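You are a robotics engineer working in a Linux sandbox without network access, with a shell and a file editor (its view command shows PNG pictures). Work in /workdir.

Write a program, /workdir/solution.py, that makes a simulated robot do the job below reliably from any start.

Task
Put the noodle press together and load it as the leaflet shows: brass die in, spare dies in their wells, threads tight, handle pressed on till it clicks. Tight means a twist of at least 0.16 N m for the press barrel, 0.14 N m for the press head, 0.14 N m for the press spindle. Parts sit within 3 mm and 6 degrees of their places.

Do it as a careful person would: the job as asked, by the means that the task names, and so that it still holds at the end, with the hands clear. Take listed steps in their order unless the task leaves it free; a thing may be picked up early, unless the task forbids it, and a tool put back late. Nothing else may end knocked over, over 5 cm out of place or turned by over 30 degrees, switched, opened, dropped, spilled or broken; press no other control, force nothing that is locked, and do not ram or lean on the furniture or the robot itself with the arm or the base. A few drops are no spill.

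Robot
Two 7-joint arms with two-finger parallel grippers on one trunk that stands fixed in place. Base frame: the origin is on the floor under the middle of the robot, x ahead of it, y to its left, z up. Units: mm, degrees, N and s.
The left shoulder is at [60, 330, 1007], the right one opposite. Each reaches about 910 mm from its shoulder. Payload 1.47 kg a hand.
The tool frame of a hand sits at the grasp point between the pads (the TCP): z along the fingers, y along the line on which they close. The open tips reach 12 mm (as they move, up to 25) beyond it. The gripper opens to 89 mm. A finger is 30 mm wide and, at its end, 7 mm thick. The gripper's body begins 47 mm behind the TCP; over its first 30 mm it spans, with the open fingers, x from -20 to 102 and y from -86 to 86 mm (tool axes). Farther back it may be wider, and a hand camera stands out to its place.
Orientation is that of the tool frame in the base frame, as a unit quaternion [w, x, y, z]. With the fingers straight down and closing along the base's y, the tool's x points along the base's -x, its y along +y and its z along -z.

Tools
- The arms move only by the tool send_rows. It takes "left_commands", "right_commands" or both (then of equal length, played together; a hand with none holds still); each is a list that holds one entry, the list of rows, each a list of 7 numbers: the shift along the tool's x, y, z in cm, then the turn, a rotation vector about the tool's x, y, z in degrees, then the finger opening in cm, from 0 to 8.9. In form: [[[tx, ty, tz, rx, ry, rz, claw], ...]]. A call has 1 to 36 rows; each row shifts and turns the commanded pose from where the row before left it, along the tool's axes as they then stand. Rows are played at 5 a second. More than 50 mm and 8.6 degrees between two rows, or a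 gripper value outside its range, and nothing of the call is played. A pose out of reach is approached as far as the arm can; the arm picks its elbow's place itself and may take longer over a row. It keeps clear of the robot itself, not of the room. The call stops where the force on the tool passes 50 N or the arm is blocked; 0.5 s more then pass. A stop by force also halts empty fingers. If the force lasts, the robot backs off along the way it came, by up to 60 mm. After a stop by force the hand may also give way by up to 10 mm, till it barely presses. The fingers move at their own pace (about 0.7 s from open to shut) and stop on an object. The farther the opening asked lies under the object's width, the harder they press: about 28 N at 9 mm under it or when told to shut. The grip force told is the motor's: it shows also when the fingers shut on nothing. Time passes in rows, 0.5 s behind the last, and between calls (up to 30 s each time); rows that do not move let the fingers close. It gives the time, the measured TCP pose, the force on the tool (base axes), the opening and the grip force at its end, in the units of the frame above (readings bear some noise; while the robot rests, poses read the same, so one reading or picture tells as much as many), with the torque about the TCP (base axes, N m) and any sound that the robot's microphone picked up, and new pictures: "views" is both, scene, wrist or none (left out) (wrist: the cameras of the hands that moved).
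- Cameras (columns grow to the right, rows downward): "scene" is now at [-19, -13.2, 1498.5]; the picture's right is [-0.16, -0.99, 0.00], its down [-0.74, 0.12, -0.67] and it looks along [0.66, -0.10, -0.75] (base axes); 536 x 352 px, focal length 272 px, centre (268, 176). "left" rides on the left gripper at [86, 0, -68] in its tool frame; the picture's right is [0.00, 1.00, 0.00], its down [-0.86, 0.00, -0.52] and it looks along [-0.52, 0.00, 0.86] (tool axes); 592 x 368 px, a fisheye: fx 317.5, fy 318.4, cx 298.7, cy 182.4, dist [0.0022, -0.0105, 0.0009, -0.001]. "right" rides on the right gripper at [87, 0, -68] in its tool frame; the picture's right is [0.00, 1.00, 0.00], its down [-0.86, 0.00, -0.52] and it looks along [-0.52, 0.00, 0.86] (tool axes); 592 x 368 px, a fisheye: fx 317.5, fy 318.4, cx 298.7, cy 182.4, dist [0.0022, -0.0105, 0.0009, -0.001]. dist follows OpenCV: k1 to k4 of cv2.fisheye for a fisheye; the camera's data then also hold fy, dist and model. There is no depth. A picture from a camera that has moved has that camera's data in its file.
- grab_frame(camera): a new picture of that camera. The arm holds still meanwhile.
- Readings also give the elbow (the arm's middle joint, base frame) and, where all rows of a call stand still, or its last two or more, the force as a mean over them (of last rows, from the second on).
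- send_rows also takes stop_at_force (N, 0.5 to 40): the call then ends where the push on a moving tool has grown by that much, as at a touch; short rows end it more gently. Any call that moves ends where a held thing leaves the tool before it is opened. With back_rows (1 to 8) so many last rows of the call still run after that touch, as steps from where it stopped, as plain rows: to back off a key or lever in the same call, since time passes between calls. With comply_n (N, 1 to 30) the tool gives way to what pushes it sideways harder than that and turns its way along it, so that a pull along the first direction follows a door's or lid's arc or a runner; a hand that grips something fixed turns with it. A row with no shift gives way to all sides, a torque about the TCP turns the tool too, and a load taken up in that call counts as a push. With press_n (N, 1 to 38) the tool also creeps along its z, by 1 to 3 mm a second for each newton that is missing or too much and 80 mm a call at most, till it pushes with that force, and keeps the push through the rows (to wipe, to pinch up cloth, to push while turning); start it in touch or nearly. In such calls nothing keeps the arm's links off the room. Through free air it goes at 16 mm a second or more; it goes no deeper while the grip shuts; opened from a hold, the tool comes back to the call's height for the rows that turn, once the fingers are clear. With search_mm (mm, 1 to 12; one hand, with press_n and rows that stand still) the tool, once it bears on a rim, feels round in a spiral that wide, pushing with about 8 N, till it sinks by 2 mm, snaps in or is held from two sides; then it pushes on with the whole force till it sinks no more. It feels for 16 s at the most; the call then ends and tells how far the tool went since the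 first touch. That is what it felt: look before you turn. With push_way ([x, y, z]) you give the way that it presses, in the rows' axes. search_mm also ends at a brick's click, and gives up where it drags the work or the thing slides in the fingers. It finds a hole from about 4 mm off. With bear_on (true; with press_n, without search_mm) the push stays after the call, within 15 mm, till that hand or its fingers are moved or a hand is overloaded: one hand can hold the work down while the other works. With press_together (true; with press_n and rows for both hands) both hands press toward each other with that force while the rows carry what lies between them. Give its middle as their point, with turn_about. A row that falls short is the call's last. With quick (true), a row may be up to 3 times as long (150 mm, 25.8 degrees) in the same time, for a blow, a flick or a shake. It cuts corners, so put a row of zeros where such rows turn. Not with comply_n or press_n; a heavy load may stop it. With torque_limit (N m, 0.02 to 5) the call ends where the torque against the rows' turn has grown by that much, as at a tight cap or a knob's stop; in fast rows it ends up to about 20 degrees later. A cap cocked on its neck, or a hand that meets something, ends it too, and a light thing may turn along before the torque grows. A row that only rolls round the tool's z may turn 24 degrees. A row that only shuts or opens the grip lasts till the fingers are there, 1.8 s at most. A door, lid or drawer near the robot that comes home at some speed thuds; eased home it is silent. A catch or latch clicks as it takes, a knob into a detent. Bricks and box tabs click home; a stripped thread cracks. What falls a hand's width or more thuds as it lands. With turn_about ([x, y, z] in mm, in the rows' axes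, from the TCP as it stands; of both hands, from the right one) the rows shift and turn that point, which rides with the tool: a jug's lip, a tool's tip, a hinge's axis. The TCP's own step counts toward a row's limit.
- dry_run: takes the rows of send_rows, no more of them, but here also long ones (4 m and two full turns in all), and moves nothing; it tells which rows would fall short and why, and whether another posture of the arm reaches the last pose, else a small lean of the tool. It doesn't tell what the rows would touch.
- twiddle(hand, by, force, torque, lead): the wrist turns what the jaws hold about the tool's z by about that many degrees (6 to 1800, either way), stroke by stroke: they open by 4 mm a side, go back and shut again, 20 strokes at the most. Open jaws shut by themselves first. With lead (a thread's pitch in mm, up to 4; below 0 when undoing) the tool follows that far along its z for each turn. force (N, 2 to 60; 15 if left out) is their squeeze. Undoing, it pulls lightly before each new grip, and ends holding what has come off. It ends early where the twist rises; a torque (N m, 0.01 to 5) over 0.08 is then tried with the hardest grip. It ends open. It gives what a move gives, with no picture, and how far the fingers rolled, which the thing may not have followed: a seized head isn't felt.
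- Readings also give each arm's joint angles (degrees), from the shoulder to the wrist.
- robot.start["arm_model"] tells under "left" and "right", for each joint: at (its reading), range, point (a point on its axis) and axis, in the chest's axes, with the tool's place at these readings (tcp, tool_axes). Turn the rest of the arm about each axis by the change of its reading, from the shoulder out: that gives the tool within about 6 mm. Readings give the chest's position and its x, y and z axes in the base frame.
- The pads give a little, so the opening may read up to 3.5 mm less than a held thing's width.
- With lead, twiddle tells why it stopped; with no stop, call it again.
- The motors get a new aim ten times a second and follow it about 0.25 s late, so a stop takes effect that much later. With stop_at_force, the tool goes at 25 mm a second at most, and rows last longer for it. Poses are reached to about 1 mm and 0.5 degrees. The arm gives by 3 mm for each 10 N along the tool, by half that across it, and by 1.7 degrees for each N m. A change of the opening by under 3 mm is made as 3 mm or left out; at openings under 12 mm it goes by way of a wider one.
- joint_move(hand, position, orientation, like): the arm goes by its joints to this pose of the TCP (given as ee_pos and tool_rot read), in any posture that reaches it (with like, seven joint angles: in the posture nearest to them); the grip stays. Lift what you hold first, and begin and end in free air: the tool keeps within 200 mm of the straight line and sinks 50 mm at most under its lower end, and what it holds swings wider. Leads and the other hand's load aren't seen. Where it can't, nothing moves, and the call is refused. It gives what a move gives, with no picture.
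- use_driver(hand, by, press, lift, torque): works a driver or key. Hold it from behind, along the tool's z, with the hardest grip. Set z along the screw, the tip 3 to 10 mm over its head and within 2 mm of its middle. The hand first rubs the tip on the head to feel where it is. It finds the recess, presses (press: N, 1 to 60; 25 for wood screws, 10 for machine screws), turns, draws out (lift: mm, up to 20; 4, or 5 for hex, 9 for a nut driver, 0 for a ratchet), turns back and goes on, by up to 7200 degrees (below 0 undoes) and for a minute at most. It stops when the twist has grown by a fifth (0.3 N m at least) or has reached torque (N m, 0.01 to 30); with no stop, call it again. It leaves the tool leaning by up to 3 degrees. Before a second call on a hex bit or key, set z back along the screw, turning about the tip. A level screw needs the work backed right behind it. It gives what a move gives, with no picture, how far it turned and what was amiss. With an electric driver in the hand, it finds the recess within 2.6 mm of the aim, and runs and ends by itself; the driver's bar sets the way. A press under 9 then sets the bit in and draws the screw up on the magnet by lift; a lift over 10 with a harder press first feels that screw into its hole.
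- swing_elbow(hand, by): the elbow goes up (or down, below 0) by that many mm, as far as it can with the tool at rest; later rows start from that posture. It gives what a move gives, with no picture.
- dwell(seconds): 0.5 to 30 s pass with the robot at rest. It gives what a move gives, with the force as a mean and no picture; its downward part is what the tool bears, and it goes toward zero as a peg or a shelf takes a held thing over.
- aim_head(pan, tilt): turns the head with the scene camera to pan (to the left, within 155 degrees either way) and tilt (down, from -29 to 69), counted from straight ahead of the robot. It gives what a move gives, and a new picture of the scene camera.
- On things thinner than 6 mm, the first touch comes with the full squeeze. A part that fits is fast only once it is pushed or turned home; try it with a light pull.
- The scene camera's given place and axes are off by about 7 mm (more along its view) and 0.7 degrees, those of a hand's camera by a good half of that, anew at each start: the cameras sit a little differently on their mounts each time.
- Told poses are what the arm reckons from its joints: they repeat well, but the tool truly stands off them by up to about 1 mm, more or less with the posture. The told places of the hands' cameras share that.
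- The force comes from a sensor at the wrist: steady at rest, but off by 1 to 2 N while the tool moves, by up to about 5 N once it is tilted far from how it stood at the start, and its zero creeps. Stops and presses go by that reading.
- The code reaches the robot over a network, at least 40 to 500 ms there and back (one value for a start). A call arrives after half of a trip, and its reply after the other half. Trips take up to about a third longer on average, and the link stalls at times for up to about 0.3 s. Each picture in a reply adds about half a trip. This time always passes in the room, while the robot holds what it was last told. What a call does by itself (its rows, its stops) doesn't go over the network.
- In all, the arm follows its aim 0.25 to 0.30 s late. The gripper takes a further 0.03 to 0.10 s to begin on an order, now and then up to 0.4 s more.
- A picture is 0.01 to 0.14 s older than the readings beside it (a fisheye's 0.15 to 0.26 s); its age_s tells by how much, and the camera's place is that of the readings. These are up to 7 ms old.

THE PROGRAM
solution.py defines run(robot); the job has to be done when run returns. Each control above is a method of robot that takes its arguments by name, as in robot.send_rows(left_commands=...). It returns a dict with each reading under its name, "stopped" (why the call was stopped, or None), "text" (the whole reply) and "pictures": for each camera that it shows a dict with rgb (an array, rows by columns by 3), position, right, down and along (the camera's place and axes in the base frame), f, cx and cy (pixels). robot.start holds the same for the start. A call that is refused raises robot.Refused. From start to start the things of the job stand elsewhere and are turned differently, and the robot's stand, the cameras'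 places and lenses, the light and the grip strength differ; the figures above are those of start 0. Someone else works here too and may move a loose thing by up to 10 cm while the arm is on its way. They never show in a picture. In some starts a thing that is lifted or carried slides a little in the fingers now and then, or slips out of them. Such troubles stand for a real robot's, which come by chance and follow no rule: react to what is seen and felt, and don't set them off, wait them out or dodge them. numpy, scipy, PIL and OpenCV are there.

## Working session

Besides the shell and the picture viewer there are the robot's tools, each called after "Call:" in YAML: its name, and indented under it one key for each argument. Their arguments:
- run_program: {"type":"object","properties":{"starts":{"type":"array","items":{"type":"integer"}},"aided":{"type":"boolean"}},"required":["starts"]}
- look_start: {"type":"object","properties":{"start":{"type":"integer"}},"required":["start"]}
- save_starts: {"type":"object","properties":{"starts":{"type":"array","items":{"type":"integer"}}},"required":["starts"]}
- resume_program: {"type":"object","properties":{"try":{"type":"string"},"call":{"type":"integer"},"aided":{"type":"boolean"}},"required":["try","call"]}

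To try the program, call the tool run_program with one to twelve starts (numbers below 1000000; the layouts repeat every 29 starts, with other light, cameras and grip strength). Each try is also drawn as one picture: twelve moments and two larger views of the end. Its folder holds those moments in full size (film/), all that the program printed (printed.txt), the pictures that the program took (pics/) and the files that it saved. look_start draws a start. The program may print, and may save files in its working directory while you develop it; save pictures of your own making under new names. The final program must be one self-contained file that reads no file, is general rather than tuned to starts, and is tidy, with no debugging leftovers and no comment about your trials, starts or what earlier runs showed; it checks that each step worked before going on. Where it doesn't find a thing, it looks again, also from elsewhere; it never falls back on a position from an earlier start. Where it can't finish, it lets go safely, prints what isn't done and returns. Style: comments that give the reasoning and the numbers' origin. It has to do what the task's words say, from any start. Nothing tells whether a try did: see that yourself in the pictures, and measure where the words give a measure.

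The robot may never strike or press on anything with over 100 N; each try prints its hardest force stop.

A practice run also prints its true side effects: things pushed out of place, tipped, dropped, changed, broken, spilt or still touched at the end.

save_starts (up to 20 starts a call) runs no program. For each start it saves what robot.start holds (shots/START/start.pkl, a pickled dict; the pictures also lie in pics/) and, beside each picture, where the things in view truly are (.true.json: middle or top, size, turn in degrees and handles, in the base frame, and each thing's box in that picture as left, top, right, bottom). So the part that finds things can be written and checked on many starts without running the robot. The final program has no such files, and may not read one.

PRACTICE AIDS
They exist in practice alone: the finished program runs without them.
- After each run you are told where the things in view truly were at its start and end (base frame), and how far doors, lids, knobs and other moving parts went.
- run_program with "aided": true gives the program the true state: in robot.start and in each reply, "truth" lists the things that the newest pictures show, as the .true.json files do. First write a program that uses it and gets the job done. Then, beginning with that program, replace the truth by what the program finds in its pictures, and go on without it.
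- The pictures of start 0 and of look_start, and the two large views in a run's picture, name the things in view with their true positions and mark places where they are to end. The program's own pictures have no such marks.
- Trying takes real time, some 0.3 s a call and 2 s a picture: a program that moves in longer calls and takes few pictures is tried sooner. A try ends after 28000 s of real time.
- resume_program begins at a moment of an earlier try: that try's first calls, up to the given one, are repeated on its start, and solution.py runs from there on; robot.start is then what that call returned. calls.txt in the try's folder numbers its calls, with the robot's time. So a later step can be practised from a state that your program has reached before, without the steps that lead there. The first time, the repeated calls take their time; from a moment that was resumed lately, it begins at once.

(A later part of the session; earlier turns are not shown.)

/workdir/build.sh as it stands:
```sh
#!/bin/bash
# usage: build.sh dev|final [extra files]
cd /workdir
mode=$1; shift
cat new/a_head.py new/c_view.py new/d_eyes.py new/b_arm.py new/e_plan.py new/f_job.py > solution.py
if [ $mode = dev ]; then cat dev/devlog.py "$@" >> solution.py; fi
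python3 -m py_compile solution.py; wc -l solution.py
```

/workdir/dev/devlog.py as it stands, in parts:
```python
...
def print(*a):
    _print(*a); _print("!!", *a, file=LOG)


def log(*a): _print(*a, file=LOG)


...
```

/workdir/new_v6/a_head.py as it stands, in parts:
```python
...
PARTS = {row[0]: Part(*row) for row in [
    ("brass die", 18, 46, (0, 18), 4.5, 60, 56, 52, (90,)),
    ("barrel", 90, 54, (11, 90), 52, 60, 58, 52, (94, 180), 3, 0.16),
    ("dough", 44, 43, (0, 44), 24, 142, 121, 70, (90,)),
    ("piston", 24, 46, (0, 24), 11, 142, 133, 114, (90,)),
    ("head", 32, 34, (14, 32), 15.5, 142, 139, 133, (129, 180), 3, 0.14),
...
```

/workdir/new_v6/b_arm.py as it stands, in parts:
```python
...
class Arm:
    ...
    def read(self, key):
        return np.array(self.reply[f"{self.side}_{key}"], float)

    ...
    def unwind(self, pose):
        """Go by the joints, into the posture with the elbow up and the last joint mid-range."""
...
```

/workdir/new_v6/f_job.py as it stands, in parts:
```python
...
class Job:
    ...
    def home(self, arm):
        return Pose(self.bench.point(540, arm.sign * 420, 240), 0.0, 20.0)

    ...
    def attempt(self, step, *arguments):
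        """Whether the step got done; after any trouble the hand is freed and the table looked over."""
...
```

Call:
run_program:
  starts: [204,205,206,207]

```text
start 204: the program ran to its end; ended at 1088 s after 477 calls; force stops 0; side effects: none; picture: runs/067_start204/film.png
truly, at the start (base frame, mm): noodle press stand middle [688.0, -41.0, 765.0], turned -82.0 degrees; brass die middle [604.0, 121.0, 744.0], turned -111.0 degrees; dough roll middle [525.0, -131.0, 757.0], turned -84.0 degrees; press piston middle [562.0, -334.0, 747.0], turned -106.0 degrees; silver die middle [661.0, -283.0, 744.0], turned -95.0 degrees; black die middle [601.0, 209.0, 744.0], turned -116.0 degrees; press barrel middle [885.0, 219.0, 780.0], turned -95.0 degrees; press head middle [723.0, 154.0, 751.0], turned -121.0 degrees; press spindle middle [765.0, -365.0, 773.0], turned -90.0 degrees; press handle middle [737.0, -276.0, 745.0], turned -105.0 degrees; leaflet middle [935.0, -143.0, 868.0], turned -94.0 degrees
truly, at the end (base frame, mm): noodle press stand middle [688.0, -41.0, 765.0], turned -82.0 degrees; silver die middle [687.0, -112.0, 757.0], turned -77.0 degrees; black die middle [665.0, 26.0, 757.0], turned -128.0 degrees; press barrel middle [688.0, -41.0, 833.0], turned -48.0 degrees; press head middle [688.0, -41.0, 885.0], turned -87.0 degrees; press spindle middle [688.0, -41.0, 911.0], turned -64.0 degrees; press handle middle [688.0, -41.0, 947.0], turned -160.0 degrees
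Trouble: the brass die is not in the left hand.
The press is assembled and loaded.

start 205: the program ran to its end; ended at 912 s after 461 calls; force stops 0; side effects: none; picture: runs/067_start205/film.png
truly, at the start (base frame, mm): noodle press stand middle [692.0, -53.0, 765.0], turned -83.0 degrees; brass die middle [666.0, 118.0, 744.0], turned -74.0 degrees; dough roll middle [527.0, -101.0, 757.0], turned -109.0 degrees; press piston middle [670.0, -399.0, 747.0], turned -117.0 degrees; silver die middle [603.0, -268.0, 744.0], turned -91.0 degrees; black die middle [650.0, 194.0, 744.0], turned -103.0 degrees; press barrel middle [781.0, 245.0, 780.0], turned -114.0 degrees; press head middle [761.0, 123.0, 751.0], turned -94.0 degrees; press spindle middle [765.0, -365.0, 773.0], turned -90.0 degrees; press handle middle [690.0, -250.0, 745.0], turned -95.0 degrees
truly, at the end (base frame, mm): noodle press stand middle [692.0, -53.0, 765.0], turned -83.0 degrees; silver die middle [688.0, -124.0, 757.0], turned -83.0 degrees; black die middle [672.0, 16.0, 757.0], turned -115.0 degrees; press barrel middle [692.0, -53.0, 833.0], turned -78.0 degrees; press head middle [692.0, -53.0, 885.0], turned -60.0 degrees; press spindle middle [692.0, -53.0, 911.0], turned -68.0 degrees; press handle middle [692.0, -53.0, 947.0], turned -164.0 degrees
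The press is assembled and loaded.

start 206: the program ran to its end; ended at 881 s after 457 calls; force stops 0; side effects: none; picture: runs/067_start206/film.png
truly, at the start (base frame, mm): noodle press stand middle [692.0, -50.0, 765.0], turned -95.0 degrees; brass die middle [558.0, -23.0, 744.0], turned -116.0 degrees; dough roll middle [618.0, -224.0, 757.0], turned -86.0 degrees; press piston middle [565.0, -372.0, 747.0], turned -110.0 degrees; silver die middle [617.0, -293.0, 744.0], turned -93.0 degrees; black die middle [593.0, 134.0, 744.0], turned -66.0 degrees; press barrel middle [709.0, 243.0, 780.0], turned -62.0 degrees; press head middle [827.0, 137.0, 751.0], turned -78.0 degrees; press spindle middle [765.0, -365.0, 773.0], turned -90.0 degrees; press handle middle [699.0, -264.0, 745.0], turned -86.0 degrees
truly, at the end (base frame, mm): noodle press stand middle [692.0, -50.0, 765.0], turned -95.0 degrees; silver die middle [674.0, -118.0, 757.0], turned -78.0 degrees; black die middle [688.0, 21.0, 757.0], turned -72.0 degrees; press barrel middle [692.0, -50.0, 833.0], turned -27.0 degrees; press head middle [692.0, -50.0, 885.0], turned -42.0 degrees; press spindle middle [692.0, -50.0, 911.0], turned -68.0 degrees; press handle middle [692.0, -50.0, 947.0], turned -164.0 degrees
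The press is assembled and loaded.

start 207: the program ran to its end; ended at 1057 s after 478 calls; force stops 0; side effects: none; picture: runs/067_start207/film.png
truly, at the start (base frame, mm): noodle press stand middle [691.0, -54.0, 765.0], turned -85.0 degrees; brass die middle [562.0, 94.0, 744.0], turned -124.0 degrees; dough roll middle [574.0, -161.0, 757.0], turned -119.0 degrees; press piston middle [541.0, -337.0, 747.0], turned -80.0 degrees; silver die middle [610.0, -237.0, 744.0], turned -74.0 degrees; black die middle [661.0, 233.0, 744.0], turned -72.0 degrees; press barrel middle [765.0, 239.0, 780.0], turned -97.0 degrees; press head middle [727.0, 151.0, 751.0], turned -83.0 degrees; press spindle middle [765.0, -365.0, 773.0], turned -90.0 degrees; press handle middle [745.0, -278.0, 745.0], turned -74.0 degrees
truly, at the end (base frame, mm): noodle press stand middle [691.0, -54.0, 765.0], turned -85.0 degrees; silver die middle [686.0, -123.0, 757.0], turned -69.0 degrees; black die middle [673.0, 15.0, 757.0], turned -88.0 degrees; press barrel middle [691.0, -54.0, 833.0], turned -63.0 degrees; press head middle [691.0, -54.0, 885.0], turned -139.0 degrees; press spindle middle [691.0, -54.0, 911.0], turned -91.0 degrees; press handle middle [691.0, -54.0, 947.0], turned 85.0 degrees
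The press is assembled and loaded.
```

View /workdir/runs/067_start204/film.png

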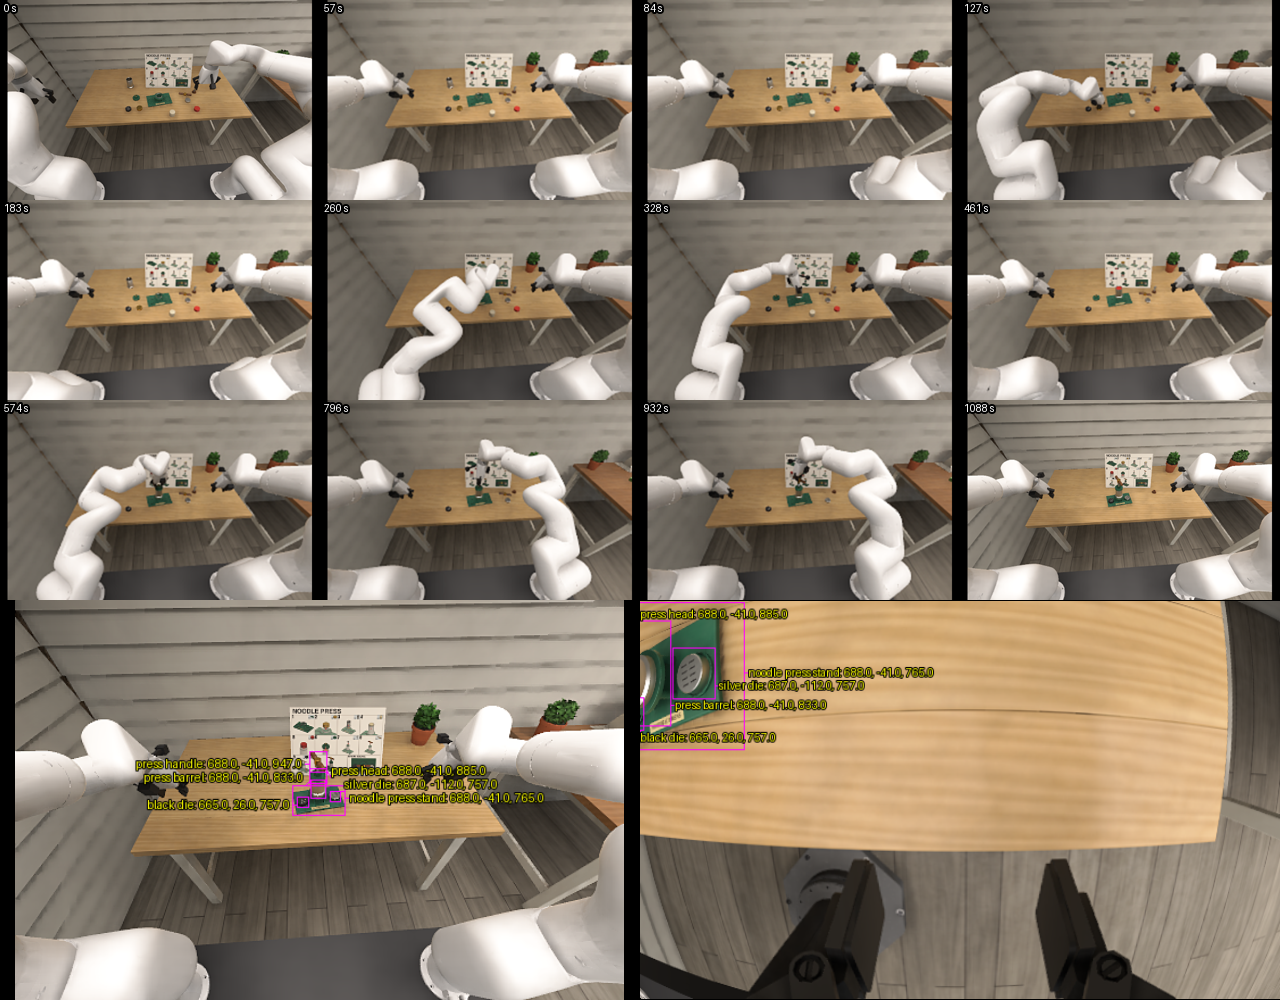

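```bash
cd /workdir; ls runs/067_start204; cat runs/067_start204/printed.txt; head -30 runs/067_start204/calls.txt; ls runs/067_start204/pics | wc -l
```

```text
calls.txt
film
film.png
pics
printed.txt
solution.py
Trouble: the brass die is not in the left hand.
The press is assembled and loaded.
1 4.0 s joint_move
2 7.7 s joint_move
3 11.3 s send_rows
4 11.7 s grab_frame
5 13.9 s send_rows
6 14.3 s grab_frame
7 16.9 s send_rows
8 17.2 s grab_frame
9 19.6 s send_rows
10 19.9 s grab_frame
11 22.2 s send_rows
12 24.4 s send_rows
13 24.7 s grab_frame
14 27.1 s send_rows
15 27.4 s grab_frame
16 29.8 s send_rows
17 30.2 s grab_frame
18 32.5 s send_rows
19 32.9 s grab_frame
20 56.7 s send_rows
21 60.1 s send_rows
22 60.5 s grab_frame
23 64.1 s send_rows
24 64.5 s grab_frame
25 67.9 s send_rows
26 68.3 s grab_frame
27 71.0 s send_rows
28 71.4 s grab_frame
29 73.8 s send_rows
30 74.1 s grab_frame
164
```

```bash
cd /workdir/dev; export OMP_NUM_THREADS=1 OPENBLAS_NUM_THREADS=1; cat lib.py | head -30; (python3 t14.py 0 > /tmp/c0.txt 2>&1 &) ; python3 t14.py 1 > /tmp/c1.txt 2>&1; sleep 20; cat /tmp/c0.txt /tmp/c1.txt | grep -cE 'ROUTE|FAIL'; cat /tmp/c0.txt /tmp/c1.txt | awk '{print $1, $(NF-3), $(NF-2), $NF}' | tr '\n' ';'
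```

```text
import pickle, glob, time, sys, os
for f in os.environ.get('MODS','a_head c_view d_eyes b_arm e_plan f_job').split(): exec(compile(open(f'/workdir/new/{f}.py').read(), f, 'exec'))
np.set_printoptions(suppress=True, precision=2, linewidth=200)
NONE = np.zeros((0, 8))
def load(f, mount=np.zeros(6)):
    d = pickle.load(open(f, 'rb')); pic = dict(d['pic']); pic['rgb'] = cv2.imread(f[:-3] + 'png')[..., ::-1]
    v = View(pic, d['tcp'][0], d['gap'], mount); v.d = d; v.f = f
    return v
def views(run, pat, mounts=None):
    return [load(f, mounts[f.split('/')[-1][5]] if mounts else np.zeros(6)) for f in sorted(glob.glob(f'/workdir/runs/{run}/v*{pat}.pkl'))]
def draw(v, items, sc=2, crop=None, text=''):
    im = cv2.resize(np.ascontiguousarray(v.picture['rgb'][..., ::-1]), None, fx=sc, fy=sc, interpolation=cv2.INTER_CUBIC)
    allp=[]
    for name, spot, *others in items:
        e = finger_edges(v.gap)[::3] if isinstance(name,str) and name=='fingers' else v.visible(SHAPES[name] if isinstance(name,str) else name, spot, others[0] if others else NONE, 3)[0]
        for u in v.traced(e, spot)[0]:
            cv2.circle(im, (int(round((u.real + .5) * sc - .5)), int(round((u.imag + .5) * sc - .5))), 1, (255, 255, 0), -1); allp.append(u)
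    if crop:
        c=np.mean(allp)*sc if allp else 300+200j; im=cv2.copyMakeBorder(im,crop,crop,crop,crop,0); im=im[int(c.imag)+crop//2:int(c.imag)+crop//2+crop,int(c.real)+crop//2:int(c.real)+crop//2+crop].copy()
    t=v.f[14:-4].replace('start','')
    for i,s in enumerate([t,text]):
        cv2.putText(im, s, (3, 13+15*i), 0, .42, (0, 0, 0), 3); cv2.putText(im, s, (3, 13+15*i), 0, .42, (0, 255, 255), 1)
    return im
def sheet(ims, cols, out='/tmp/m.png'):
    ims=list(ims)
    while len(ims) % cols: ims.append(0 * ims[0])
    cv2.imwrite(out, np.vstack([np.hstack(ims[i:i + cols]) for i in range(0, len(ims), cols)]))
def true_spot(t, name):
    h = 60 if name == 'stand' else PARTS[name].height
    return Spot.at(np.array(t['centre']) - h / 2 * UP, t['yaw'] + (90 if name == 'stand' else 0))
0
0 2s 3s 13;2 1s 3s 13;4 1s 3s 13;6 2s 3s 13;8 2s 3s 13;10 2s 3s 13;12 1s 3s 13;14 2s 3s 13;16 2s 3s 13;18 2s 3s 13;20 2s 3s 13;22 2s 3s 13;24 2s 3s 13;26 2s 3s 13;28 2s 3s 13;1 2s 3s 13;3 1s 3s 13;5 2s 3s 13;7 2s 3s 13;9 2s 3s 13;11 2s 3s 13;13 2s 3s 13;15 2s 3s 13;17 1s 3s 13;19 1s 3s 13;21 3s 3s 13;23 2s 3s 13;25 2s 3s 13;27 2s 3s 13;
```

Call:
run_program:
  starts: [208,209,210,211,212,213,214,215]

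```text
start 208: the program ran to its end; ended at 1032 s after 531 calls; force stops 0; side effects: none; picture: runs/068_start208/film.png
truly, at the start (base frame, mm): noodle press stand middle [722.0, -51.0, 765.0], turned -81.0 degrees; brass die middle [535.0, 28.0, 744.0], turned -96.0 degrees; dough roll middle [585.0, -188.0, 757.0], turned -99.0 degrees; press piston middle [664.0, -419.0, 747.0], turned -87.0 degrees; silver die middle [555.0, -259.0, 744.0], turned -65.0 degrees; black die middle [547.0, 170.0, 744.0], turned -90.0 degrees; press barrel middle [831.0, 278.0, 780.0], turned -65.0 degrees; press head middle [751.0, 161.0, 751.0], turned -74.0 degrees; press spindle middle [765.0, -365.0, 773.0], turned -90.0 degrees; press handle middle [697.0, -266.0, 745.0], turned -96.0 degrees
truly, at the end (base frame, mm): noodle press stand middle [722.0, -51.0, 765.0], turned -81.0 degrees; silver die middle [721.0, -122.0, 757.0], turned -70.0 degrees; black die middle [699.0, 17.0, 757.0], turned -102.0 degrees; press barrel middle [722.0, -51.0, 833.0], turned -48.0 degrees; press head middle [722.0, -51.0, 885.0], turned -51.0 degrees; press spindle middle [722.0, -51.0, 911.0], turned -87.0 degrees; press handle middle [722.0, -51.0, 947.0], turned 178.0 degrees
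Trouble: the silver die is not in the right hand.
The press is assembled and loaded.

start 209: the program ran to its end; ended at 1387 s after 626 calls; force stops 0; side effects: none; picture: runs/068_start209/film.png
truly, at the start (base frame, mm): noodle press stand middle [742.0, -47.0, 765.0], turned -90.0 degrees; brass die middle [614.0, -14.0, 744.0], turned -107.0 degrees; dough roll middle [633.0, -160.0, 757.0], turned -97.0 degrees; press piston middle [546.0, -247.0, 747.0], turned -91.0 degrees; silver die middle [696.0, -338.0, 744.0], turned -86.0 degrees; black die middle [613.0, 127.0, 744.0], turned -85.0 degrees; press barrel middle [660.0, 287.0, 780.0], turned -81.0 degrees; press head middle [758.0, 161.0, 751.0], turned -74.0 degrees; press spindle middle [765.0, -365.0, 773.0], turned -90.0 degrees; press handle middle [705.0, -238.0, 745.0], turned -83.0 degrees
truly, at the end (base frame, mm): noodle press stand middle [763.0, 10.0, 765.0], turned -91.0 degrees; silver die middle [750.0, -59.0, 757.0], turned -67.0 degrees; black die middle [751.0, 80.0, 757.0], turned -86.0 degrees; press barrel middle [763.0, 10.0, 833.0], turned -62.0 degrees; press head middle [763.0, 10.0, 885.0], turned -48.0 degrees; press spindle middle [763.0, 10.0, 911.0], turned -79.0 degrees; press handle middle [763.0, 10.0, 947.0], turned -175.0 degrees
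Trouble: the stand is no longer where it was.
The press is assembled and loaded.

start 210: the program ran to its end; ended at 974 s after 514 calls; force stops 0; side effects: none; picture: runs/068_start210/film.png
truly, at the start (base frame, mm): noodle press stand middle [732.0, -53.0, 765.0], turned -77.0 degrees; brass die middle [549.0, 37.0, 744.0], turned -76.0 degrees; dough roll middle [574.0, -150.0, 757.0], turned -114.0 degrees; press piston middle [661.0, -423.0, 747.0], turned -100.0 degrees; silver die middle [601.0, -256.0, 744.0], turned -69.0 degrees; black die middle [594.0, 162.0, 744.0], turned -104.0 degrees; press barrel middle [687.0, 292.0, 780.0], turned -62.0 degrees; press head middle [715.0, 180.0, 751.0], turned -71.0 degrees; press spindle middle [765.0, -365.0, 773.0], turned -90.0 degrees; press handle middle [750.0, -275.0, 745.0], turned -62.0 degrees
truly, at the end (base frame, mm): noodle press stand middle [732.0, -53.0, 765.0], turned -77.0 degrees; silver die middle [736.0, -123.0, 757.0], turned -56.0 degrees; black die middle [705.0, 12.0, 757.0], turned -110.0 degrees; press barrel middle [732.0, -53.0, 833.0], turned -44.0 degrees; press head middle [732.0, -53.0, 885.0], turned -40.0 degrees; press spindle middle [732.0, -53.0, 911.0], turned -90.0 degrees; press handle middle [732.0, -53.0, 947.0], turned -6.0 degrees
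Trouble: the brass die is no longer where it was.
The press is assembled and loaded.

start 211: the program ran to its end; ended at 1044 s after 508 calls; force stops 0; side effects: none; picture: runs/068_start211/film.png
truly, at the start (base frame, mm): noodle press stand middle [724.0, -65.0, 765.0], turned -93.0 degrees; brass die middle [560.0, 32.0, 744.0], turned -109.0 degrees; dough roll middle [553.0, -118.0, 757.0], turned -96.0 degrees; press piston middle [619.0, -399.0, 747.0], turned -95.0 degrees; silver die middle [590.0, -217.0, 744.0], turned -124.0 degrees; black die middle [561.0, 146.0, 744.0], turned -125.0 degrees; press barrel middle [783.0, 230.0, 780.0], turned -110.0 degrees; press head middle [720.0, 136.0, 751.0], turned -81.0 degrees; press spindle middle [765.0, -365.0, 773.0], turned -90.0 degrees; press handle middle [719.0, -284.0, 745.0], turned -92.0 degrees
truly, at the end (base frame, mm): noodle press stand middle [724.0, -65.0, 765.0], turned -93.0 degrees; silver die middle [708.0, -134.0, 757.0], turned -117.0 degrees; black die middle [717.0, 5.0, 757.0], turned -128.0 degrees; press barrel middle [724.0, -65.0, 833.0], turned -66.0 degrees; press head middle [724.0, -65.0, 885.0], turned -51.0 degrees; press spindle middle [724.0, -65.0, 911.0], turned -63.0 degrees; press handle middle [724.0, -65.0, 947.0], turned -159.0 degrees
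Trouble: the barrel is not in the left hand.
The press is assembled and loaded.

start 212: the program ran to its end; ended at 940 s after 503 calls; force stops 0; side effects: none; picture: runs/068_start212/film.png
truly, at the start (base frame, mm): noodle press stand middle [726.0, -50.0, 765.0], turned -81.0 degrees; brass die middle [564.0, 46.0, 744.0], turned -73.0 degrees; dough roll middle [534.0, -157.0, 757.0], turned -85.0 degrees; press piston middle [656.0, -429.0, 747.0], turned -75.0 degrees; silver die middle [630.0, -265.0, 744.0], turned -125.0 degrees; black die middle [623.0, 239.0, 744.0], turned -105.0 degrees; press barrel middle [733.0, 232.0, 780.0], turned -63.0 degrees; press head middle [758.0, 126.0, 751.0], turned -78.0 degrees; press spindle middle [765.0, -365.0, 773.0], turned -90.0 degrees; press handle middle [754.0, -271.0, 745.0], turned -69.0 degrees
truly, at the end (base frame, mm): noodle press stand middle [726.0, -50.0, 765.0], turned -81.0 degrees; silver die middle [725.0, -120.0, 757.0], turned -116.0 degrees; black die middle [703.0, 19.0, 757.0], turned -127.0 degrees; press barrel middle [726.0, -50.0, 833.0], turned -34.0 degrees; press head middle [726.0, -50.0, 885.0], turned -45.0 degrees; press spindle middle [726.0, -50.0, 911.0], turned -88.0 degrees; press handle middle [726.0, -50.0, 947.0], turned -4.0 degrees
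The press is assembled and loaded.

start 213: the program ran to its end; ended at 1500 s after 639 calls; force stops 0; side effects: none; picture: runs/068_start213/film.png
truly, at the start (base frame, mm): noodle press stand middle [705.0, -49.0, 765.0], turned -70.0 degrees; brass die middle [569.0, -14.0, 744.0], turned -93.0 degrees; dough roll middle [575.0, -225.0, 757.0], turned -93.0 degrees; press piston middle [593.0, -381.0, 747.0], turned -121.0 degrees; silver die middle [654.0, -298.0, 744.0], turned -77.0 degrees; black die middle [541.0, 106.0, 744.0], turned -98.0 degrees; press barrel middle [715.0, 245.0, 780.0], turned -123.0 degrees; press head middle [745.0, 146.0, 751.0], turned -77.0 degrees; press spindle middle [765.0, -365.0, 773.0], turned -90.0 degrees; press handle middle [754.0, -265.0, 745.0], turned -116.0 degrees
truly, at the end (base frame, mm): noodle press stand middle [705.0, -49.0, 765.0], turned -70.0 degrees; silver die middle [719.0, -119.0, 757.0], turned -67.0 degrees; black die middle [670.0, 13.0, 757.0], turned -97.0 degrees; press barrel middle [705.0, -49.0, 833.0], turned -108.0 degrees; press head middle [705.0, -49.0, 885.0], turned -38.0 degrees; press spindle middle [705.0, -49.0, 911.0], turned 77.0 degrees; press handle middle [705.0, -49.0, 947.0], turned -108.0 degrees
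Trouble: the brass die is not in the left hand.
Trouble: the barrel is no longer where it was.
Trouble: the spindle is not in the right hand.
Trouble: the spindle is no longer where it was.
The press is assembled and loaded.

start 214: the program ran to its end; ended at 1214 s after 580 calls; force stops 0; side effects: none; picture: runs/068_start214/film.png
truly, at the start (base frame, mm): noodle press stand middle [684.0, -53.0, 765.0], turned -80.0 degrees; brass die middle [625.0, 107.0, 744.0], turned -113.0 degrees; dough roll middle [616.0, -209.0, 757.0], turned -100.0 degrees; press piston middle [727.0, -251.0, 747.0], turned -83.0 degrees; silver die middle [590.0, -305.0, 744.0], turned -110.0 degrees; black die middle [588.0, 227.0, 744.0], turned -113.0 degrees; press barrel middle [756.0, 294.0, 780.0], turned -119.0 degrees; press head middle [758.0, 171.0, 751.0], turned -75.0 degrees; press spindle middle [765.0, -365.0, 773.0], turned -90.0 degrees; press handle middle [817.0, -248.0, 745.0], turned -62.0 degrees
truly, at the end (base frame, mm): noodle press stand middle [684.0, -53.0, 765.0], turned -80.0 degrees; silver die middle [685.0, -125.0, 757.0], turned -90.0 degrees; black die middle [660.0, 14.0, 757.0], turned -133.0 degrees; press barrel middle [684.0, -53.0, 833.0], turned -100.0 degrees; press head middle [684.0, -53.0, 885.0], turned -53.0 degrees; press spindle middle [684.0, -53.0, 911.0], turned -56.0 degrees; press handle middle [684.0, -53.0, 947.0], turned 28.0 degrees
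Trouble: the left hand did not arrive (7 mm off).
Trouble: the left hand did not arrive (7 mm off).
Trouble: the barrel is no longer where it was.
Trouble: the handle is not in the right hand.
The press is assembled and loaded.

start 215: the program ran to its end; ended at 963 s after 501 calls; force stops 0; side effects: none; picture: runs/068_start215/film.png
truly, at the start (base frame, mm): noodle press stand middle [695.0, -43.0, 765.0], turned -79.0 degrees; brass die middle [565.0, 18.0, 744.0], turned -96.0 degrees; dough roll middle [549.0, -158.0, 757.0], turned -76.0 degrees; press piston middle [618.0, -381.0, 747.0], turned -82.0 degrees; silver die middle [540.0, -244.0, 744.0], turned -122.0 degrees; black die middle [580.0, 204.0, 744.0], turned -64.0 degrees; press barrel middle [776.0, 228.0, 780.0], turned -123.0 degrees; press head middle [716.0, 125.0, 751.0], turned -90.0 degrees; press spindle middle [765.0, -365.0, 773.0], turned -90.0 degrees; press handle middle [722.0, -269.0, 745.0], turned -109.0 degrees
truly, at the end (base frame, mm): noodle press stand middle [695.0, -43.0, 765.0], turned -79.0 degrees; silver die middle [697.0, -113.0, 757.0], turned -111.0 degrees; black die middle [670.0, 24.0, 757.0], turned -72.0 degrees; press barrel middle [695.0, -43.0, 833.0], turned -85.0 degrees; press head middle [695.0, -43.0, 885.0], turned -55.0 degrees; press spindle middle [695.0, -43.0, 911.0], turned -63.0 degrees; press handle middle [695.0, -43.0, 947.0], turned -159.0 degrees
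The press is assembled and loaded.
```

```bash
cd /workdir; cat > /tmp/ends.py <<'E'
import numpy as np
R={204:((688,-41),-82,(687,-112),(665,26)),205:((692,-53),-83,(688,-124),(672,16)),206:((692,-50),-95,(674,-118),(688,21)),207:((691,-54),-85,(686,-123),(673,15)),
208:((722,-51),-81,(721,-122),(699,17)),209:((763,10),-91,(750,-59),(751,80)),210:((732,-53),-77,(736,-123),(705,12)),211:((724,-65),-93,(708,-134),(717,5)),
212:((726,-50),-81,(725,-120),(703,19)),213:((705,-49),-70,(719,-119),(670,13)),214:((684,-53),-80,(685,-125),(660,14)),215:((695,-43),-79,(697,-113),(670,24))}
for k,(s,y,si,bl) in R.items():
    a=np.radians(y+90); M=np.array([[np.cos(a),np.sin(a)],[-np.sin(a),np.cos(a)]])
    print(k,np.round(M@np.subtract(si,s)-(-11.8,-69.9),1),np.round(M@np.subtract(bl,s)-(-11.8,69.9),1))
E
python3 /tmp/ends.py; ls runs/068_start214/pics | head -150 | tr '\n' ' '; sed -n 1,140p runs/068_start214/calls.txt | tr '\n' ';'
```

```text
204 [ 0.9 -0.3] [-1.7 -0.4]
205 [-0.8 -0.1] [0.4 1. ]
206 [-0.2  0.6] [1.6 0.5]
207 [0.8 1.6] [-0.1  0.4]
208 [-0.3 -0.1] [-0.3  0.9]
209 [0.  0.7] [-1.4 -0.1]
210 [-0.   0.8] [ 0.1 -0.5]
211 [-0.6  0.2] [ 1.1 -0.4]
212 [-0.1  0.9] [-0.1  1.8]
213 [ 1.  -0.7] [0.1 0.3]
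214 [ 0.3 -1.2] [-0.2  0.2]
215 [0.4 0.8] [0.  0.6]
000_left.json 000_left.png 000_right.json 000_right.png 000_scene.json 000_scene.png 005_right.json 005_right.png 008_right.json 008_right.png 010_right.json 010_right.png 012_right.json 012_right.png 016_left.json 016_left.png 018_left.json 018_left.png 021_left.json 021_left.png 023_left.json 023_left.png 027_right.json 027_right.png 030_right.json 030_right.png 032_right.json 032_right.png 035_right.json 035_right.png 037_right.json 037_right.png 040_right.json 040_right.png 045_left.json 045_left.png 047_left.json 047_left.png 050_left.json 050_left.png 052_left.json 052_left.png 054_left.json 054_left.png 057_left.json 057_left.png 060_left.json 060_left.png 062_left.json 062_left.png 067_left.json 067_left.png 071_left.json 071_left.png 080_left.json 080_left.png 083_left.json 083_left.png 085_left.json 085_left.png 090_left.json 090_left.png 102_left.json 102_left.png 104_left.json 104_left.png 106_left.json 106_left.png 108_left.json 108_left.png 112_right.json 112_right.png 114_right.json 114_right.png 116_right.json 116_right.png 118_right.json 118_right.png 122_left.json 122_left.png 124_left.json 124_left.png 126_left.json 126_left.png 131_left.json 131_left.png 133_left.json 133_left.png 135_left.json 135_left.png 138_left.json 138_left.png 141_right.json 141_right.png 143_right.json 143_right.png 145_right.json 145_right.png 147_right.json 147_right.png 151_left.json 151_left.png 153_left.json 153_left.png 155_left.json 155_left.png 158_left.json 158_left.png 160_left.json 160_left.png 166_left.json 166_left.png 170_left.json 170_left.png 183_left.json 183_left.png 228_right.json 228_right.png 231_right.json 231_right.png 239_right.json 239_right.png 248_right.json 248_right.png 250_right.json 250_right.png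 252_right.json 252_right.png 258_right.json 258_right.png 261_right.json 261_right.png 270_right.json 270_right.png 273_left.json 273_left.png 275_left.json 275_left.png 279_left.json 279_left.png 283_left.json 283_left.png 293_left.json 293_left.png 338_right.json 338_right.png 340_right.json 340_right.png 347_right.json 347_right.png 1 3.4 s joint_move;2 6.8 s joint_move;3 10.1 s send_rows;4 10.3 s grab_frame;5 12.3 s send_rows;6 12.4 s grab_frame;7 14.4 s send_rows;8 14.6 s grab_frame;9 16.6 s send_rows;10 16.8 s grab_frame;11 18.7 s send_rows;12 20.6 s send_rows;13 20.8 s grab_frame;14 22.7 s send_rows;15 22.9 s grab_frame;16 24.9 s send_rows;17 25.1 s grab_frame;18 27.1 s send_rows;19 27.2 s grab_frame;20 44.8 s send_rows;21 47.8 s send_rows;22 48.0 s grab_frame;23 51.5 s send_rows;24 51.6 s grab_frame;25 54.7 s send_rows;26 54.9 s grab_frame;27 57.3 s send_rows;28 57.5 s grab_frame;29 59.5 s send_rows;30 59.7 s grab_frame;31 62.7 s send_rows;32 62.9 s grab_frame;33 68.0 s send_rows;34 73.2 s send_rows;35 73.4 s grab_frame;36 76.9 s send_rows;37 77.0 s grab_frame;38 80.1 s send_rows;39 80.2 s grab_frame;40 82.7 s send_rows;41 82.8 s grab_frame;42 85.1 s send_rows;43 85.2 s grab_frame;44 88.3 s send_rows;45 88.4 s grab_frame;46 93.0 s send_rows;47 93.2 s grab_frame;48 95.7 s send_rows;49 95.8 s grab_frame;50 97.2 s send_rows;51 99.1 s send_rows;52 100.8 s send_rows;53 101.0 s grab_frame;54 102.6 s send_rows;55 105.6 s send_rows;56 105.8 s grab_frame;57 107.4 s send_rows;58 108.5 s send_rows;59 109.6 s send_rows;60 111.9 s send_rows;61 113.4 s send_rows;62 115.1 s send_rows;63 116.8 s send_rows;64 117.0 s grab_frame;65 120.8 s send_rows;66 121.0 s grab_frame;67 123.5 s send_rows;68 123.7 s grab_frame;69 125.1 s send_rows;70 127.8 s send_rows;71 129.5 s send_rows;72 129.7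 s grab_frame;73 131.3 s send_rows;74 136.1 s send_rows;75 138.4 s send_rows;76 144.1 s send_rows;77 145.2 s send_rows;78 146.7 s send_rows;79 148.8 s send_rows;80 152.1 s send_rows;81 152.3 s grab_frame;82 154.3 s send_rows;83 154.5 s grab_frame;84 156.5 s send_rows;85 156.7 s grab_frame;86 158.7 s send_rows;87 158.8 s grab_frame;88 160.6 s send_rows;89 162.3 s send_rows;90 162.5 s grab_frame;91 164.5 s send_rows;92 164.7 s grab_frame;93 166.7 s send_rows;94 166.8 s grab_frame;95 168.9 s send_rows;96 169.0 s grab_frame;97 202.2 s send_rows;98 205.0 s send_rows;99 205.1 s grab_frame;100 207.6 s send_rows;101 207.7 s grab_frame;102 210.2 s send_rows;103 210.3 s grab_frame;104 222.4 s send_rows;105 224.5 s send_rows;106 229.3 s send_rows;107 229.5 s grab_frame;108 231.5 s send_rows;109 231.6 s grab_frame;110 233.7 s send_rows;111 233.8 s grab_frame;112 235.8 s send_rows;113 236.0 s grab_frame;114 238.2 s send_rows;115 240.0 s send_rows;116 240.1 s grab_frame;117 242.1 s send_rows;118 242.3 s grab_frame;119 244.3 s send_rows;120 244.5 s grab_frame;121 246.4 s send_rows;122 246.6 s grab_frame;123 273.2 s send_rows;124 276.2 s send_rows;125 276.3 s grab_frame;126 278.8 s send_rows;127 278.9 s grab_frame;128 281.4 s send_rows;129 281.5 s grab_frame;130 294.9 s send_rows;131 295.1 s grab_frame;132 297.6 s send_rows;133 297.8 s grab_frame;134 299.2 s send_rows;135 301.9 s send_rows;136 303.0 s send_rows;137 304.2 s send_rows;138 305.7 s send_rows;139 305.9 s grab_frame;140 307.5 s send_rows;
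```

View /workdir/runs/068_start209/film.png

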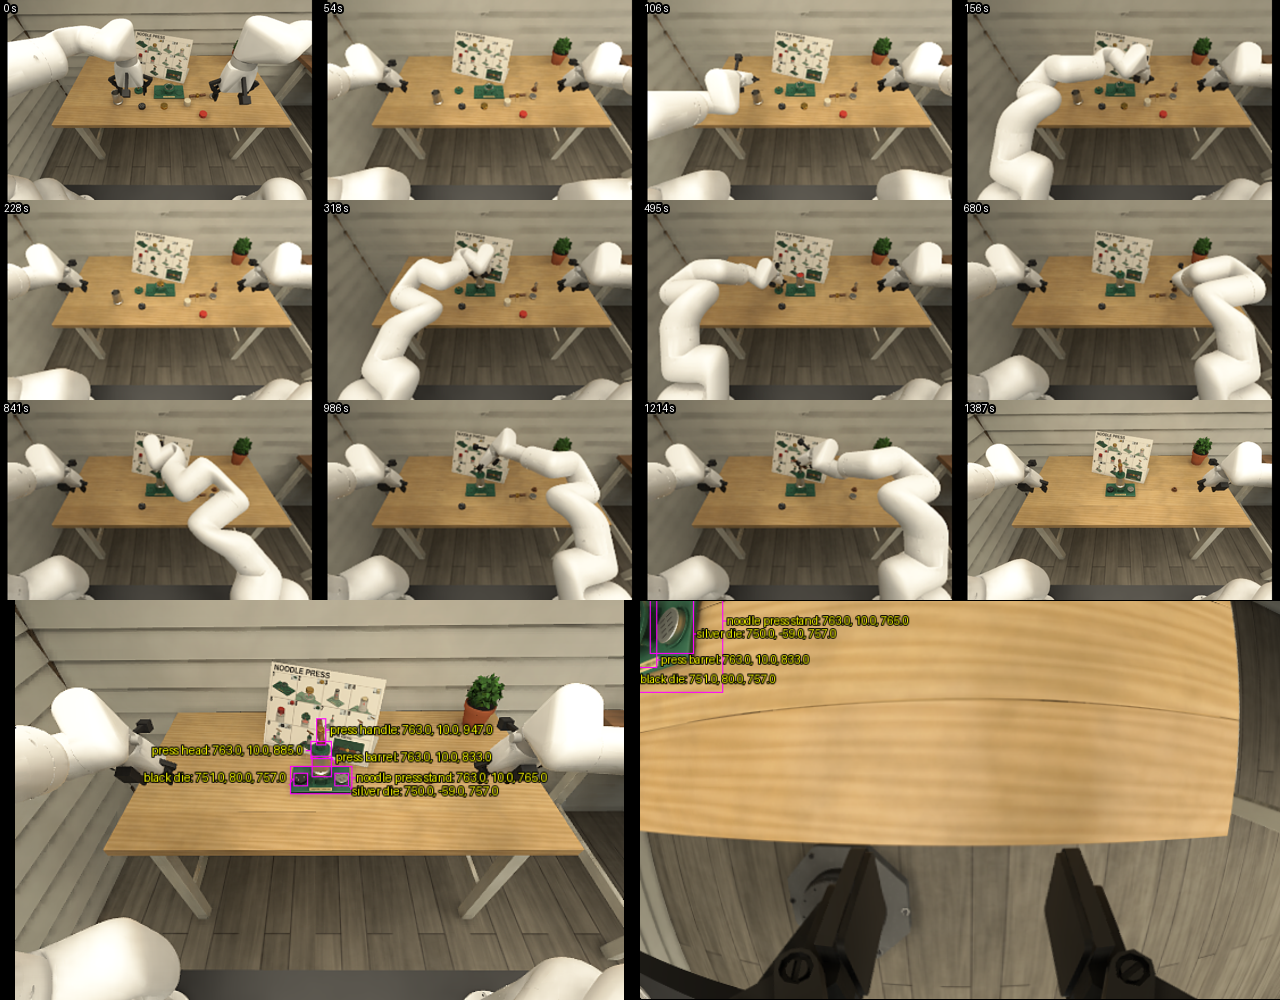

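View /workdir/runs/068_start214/film.png

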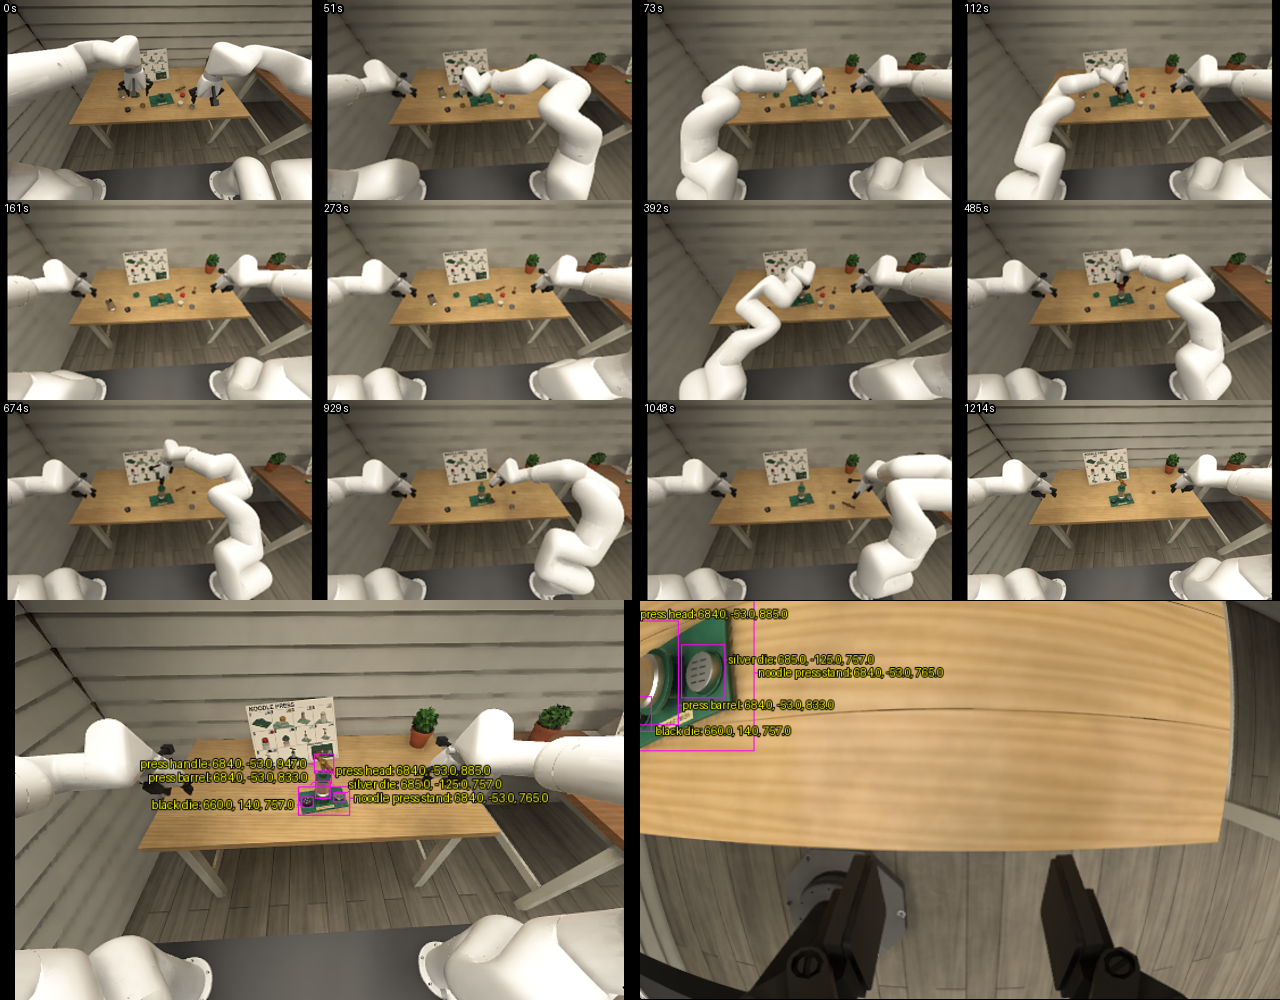

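```bash
cd /workdir; cat > dev/x5.py <<'E'


# ======== stop early ========
def run(robot):
    job = Job(robot)
    for arm in job.arms:
        arm.unwind(job.home(arm))
    job.attempt(job.get_ready)
    job.attempt(job.set_in, PARTS["brass die"])
    job.TRIES = 3
    job.attempt(job.engage, PARTS["barrel"])
E
cat >> dev/x5.py <<'E'


_pl = Arm.play
def _pl2(self, poses, *a, **k):
    out = _pl(self, poses, *a, **k)
    if self.hold is not None and self.hold.part.name == "barrel":
        log("   TEXT", self.reply["text"][:900].replace("\n", " | "))
        log("   last", poses and poses[-1], "joints", self.read("joint angles"))
    return out
Arm.play = _pl2
E
./build.sh dev dev/x5.py
```

```text
1971 solution.py
```

Call:
run_program:
  starts: [214]
  aided: true

```text
start 214: the program ran to its end; ended at 203 s after 117 calls; force stops 0; side effects: none; picture: runs/069_start214/film.png
truly, at the start (base frame, mm): noodle press stand middle [684.0, -53.0, 765.0], turned -80.0 degrees; brass die middle [625.0, 107.0, 744.0], turned -113.0 degrees; dough roll middle [616.0, -209.0, 757.0], turned -100.0 degrees; press piston middle [727.0, -251.0, 747.0], turned -83.0 degrees; silver die middle [590.0, -305.0, 744.0], turned -110.0 degrees; black die middle [588.0, 227.0, 744.0], turned -113.0 degrees; press barrel middle [756.0, 294.0, 780.0], turned -119.0 degrees; press head middle [758.0, 171.0, 751.0], turned -75.0 degrees; press spindle middle [765.0, -365.0, 773.0], turned -90.0 degrees; press handle middle [817.0, -248.0, 745.0], turned -62.0 degrees
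truly, at the end (base frame, mm): noodle press stand middle [772.0, -47.0, 765.0], turned -81.0 degrees; brass die middle [772.0, -47.0, 796.0], turned -122.0 degrees; dough roll middle [616.0, -209.0, 757.0], turned -100.0 degrees; press piston middle [727.0, -251.0, 747.0], turned -83.0 degrees; silver die middle [590.0, -305.0, 744.0], turned -110.0 degrees; black die middle [588.0, 227.0, 744.0], turned -113.0 degrees; press barrel middle [772.0, -47.0, 838.0], turned 169.0 degrees; press head middle [758.0, 171.0, 751.0], turned -75.0 degrees; press spindle middle [765.0, -365.0, 773.0], turned -90.0 degrees; press handle middle [817.0, -248.0, 745.0], turned -62.0 degrees; leaflet middle [1037.0, 66.0, 868.0], turned -79.0 degrees
Trouble: the stand is no longer where it was.
```

```bash
cd /workdir; cp runs/068_start214/solution.py final_v6.py; cat > solution.py <<'E'
def run(robot):
    print(robot.start["text"][:1800])
    print({k: v for k, v in robot.start.items() if k.startswith("left") or k in ("stopped", "heard")})
E
sed -n 64,82p runs/068_start214/calls.txt; grep -E '^(##|!!|\* plan|\* v.* (study|seated)|   TRUTH)' runs/069_start214/log.txt | cut -c1-220
```

```text
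64 117.0 s grab_frame
65 120.8 s send_rows
66 121.0 s grab_frame
67 123.5 s send_rows
68 123.7 s grab_frame
69 125.1 s send_rows
70 127.8 s send_rows
71 129.5 s send_rows
72 129.7 s grab_frame
73 131.3 s send_rows
74 136.1 s send_rows
75 138.4 s send_rows
76 144.1 s send_rows
77 145.2 s send_rows
78 146.7 s send_rows
79 148.8 s send_rows
80 152.1 s send_rows
81 152.3 s grab_frame
82 154.3 s send_rows
   TRUTH MOVED stand [684.0, -53.0, 765.0] [772.0, -47.0, 765.0] 0
!! Trouble: the stand is no longer where it was.
* plan brass die left lean28 tilt0 take340 foot[-14.7   0.0  29.0] put[771.0 -47.1 823.3] h-28 l28 sw0 real169
* v039_l_regard_brass_die seated True lk0.81 true [772.0, -48.0, 796.0] 0 stand [772.0, -47.0, 765.0]
* plan barrel left lean37 tilt0 take0 foot[-45.4   0.0  64.7] put[768.7 -48.3 871.7] h12 l37 sw80 real200
```

Call:
resume_program:
  try: "068_start214"
  call: 74

```text
start 214: the program ran to its end; ended at 136 s after 0 calls; force stops 0; side effects: noodle barrel is still touched; picture: runs/070_start214/film.png
truly, at the start (base frame, mm): noodle press stand middle [684.0, -53.0, 765.0], turned -80.0 degrees; brass die middle [625.0, 107.0, 744.0], turned -113.0 degrees; dough roll middle [616.0, -209.0, 757.0], turned -100.0 degrees; press piston middle [727.0, -251.0, 747.0], turned -83.0 degrees; silver die middle [590.0, -305.0, 744.0], turned -110.0 degrees; black die middle [588.0, 227.0, 744.0], turned -113.0 degrees; press barrel middle [756.0, 294.0, 780.0], turned -119.0 degrees; press head middle [758.0, 171.0, 751.0], turned -75.0 degrees; press spindle middle [765.0, -365.0, 773.0], turned -90.0 degrees; press handle middle [817.0, -248.0, 745.0], turned -62.0 degrees
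truly, at the end (base frame, mm): noodle press stand middle [684.0, -53.0, 765.0], turned -80.0 degrees; brass die middle [684.0, -54.0, 796.0], turned -127.0 degrees; dough roll middle [616.0, -209.0, 757.0], turned -100.0 degrees; press piston middle [727.0, -251.0, 747.0], turned -83.0 degrees; silver die middle [590.0, -305.0, 744.0], turned -110.0 degrees; black die middle [588.0, 227.0, 744.0], turned -113.0 degrees; press barrel middle [696.0, -50.0, 849.0], turned -95.0 degrees; press head middle [758.0, 171.0, 751.0], turned -75.0 degrees; press spindle middle [765.0, -365.0, 773.0], turned -90.0 degrees; press handle middle [817.0, -248.0, 745.0], turned -62.0 degrees; leaflet middle [1037.0, 66.0, 868.0], turned -79.0 degrees
t: 136.1
left_ee_pos: [683.3, -54.3, 905.4]
left_tool_rot: [-0.014, 0.981, 0.159, 0.114]
left_contact_force: [1.8, 0.5, 4.9]
left_mean force: [1.65, 0.43, 5.21]
left_torque: [0.01, 0.04, 0.04]
left_finger_gap: 54.0
left_finger_force: 28.1
left_joint angles: [26.8, 56.2, 18.3, 46.6, -27.0, 72.1, 61.6]
left_elbow: [294.9, 193.2, 1129.0]
right_ee_pos: [539.3, -419.7, 974.8]
right_tool_rot: [0.0, 0.985, -0.003, 0.173]
right_contact_force: [0.2, 0.3, -0.2]
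right_mean force: [0.06, 0.11, -0.04]
right_torque: [-0.01, 0.03, -0.03]
right_finger_gap: 60.0
right_finger_force: 0.1
right_joint angles: [42.9, -15.4, -52.6, 132.2, -13.8, 38.2, -1.1]
right_elbow: [54.0, -393.0, 1298.1]
left joints allow a turn about the tool's z of: [240.0, -120.0]
chest position: [-0.1, 0.1, 1007.0]
chest axes: [[1.0, 0.0, 0.0001], [0.0, 1.0, 0.0], [-0.0001, 0.0, 1.0]]
head pan, tilt: [-3.0, 48.1]
{'stopped': None, 'left_ee_pos': [683.3, -54.3, 905.4], 'left_tool_rot': [-0.014, 0.981, 0.159, 0.114], 'left_contact_force': [1.8, 0.5, 4.9], 'left_mean force': [1.65, 0.43, 5.21], 'left_torque': [0.01, 0.04, 0.04], 'left_finger_gap': 54.0, 'left_finger_force': 28.1, 'left_joint angles': [26.8, 56.2, 18.3, 46.6, -27.0, 72.1, 61.6], 'left_elbow': [294.9, 193.2, 1129.0], "left joints allow a turn about the tool's z of": [240.0, -120.0]}
```

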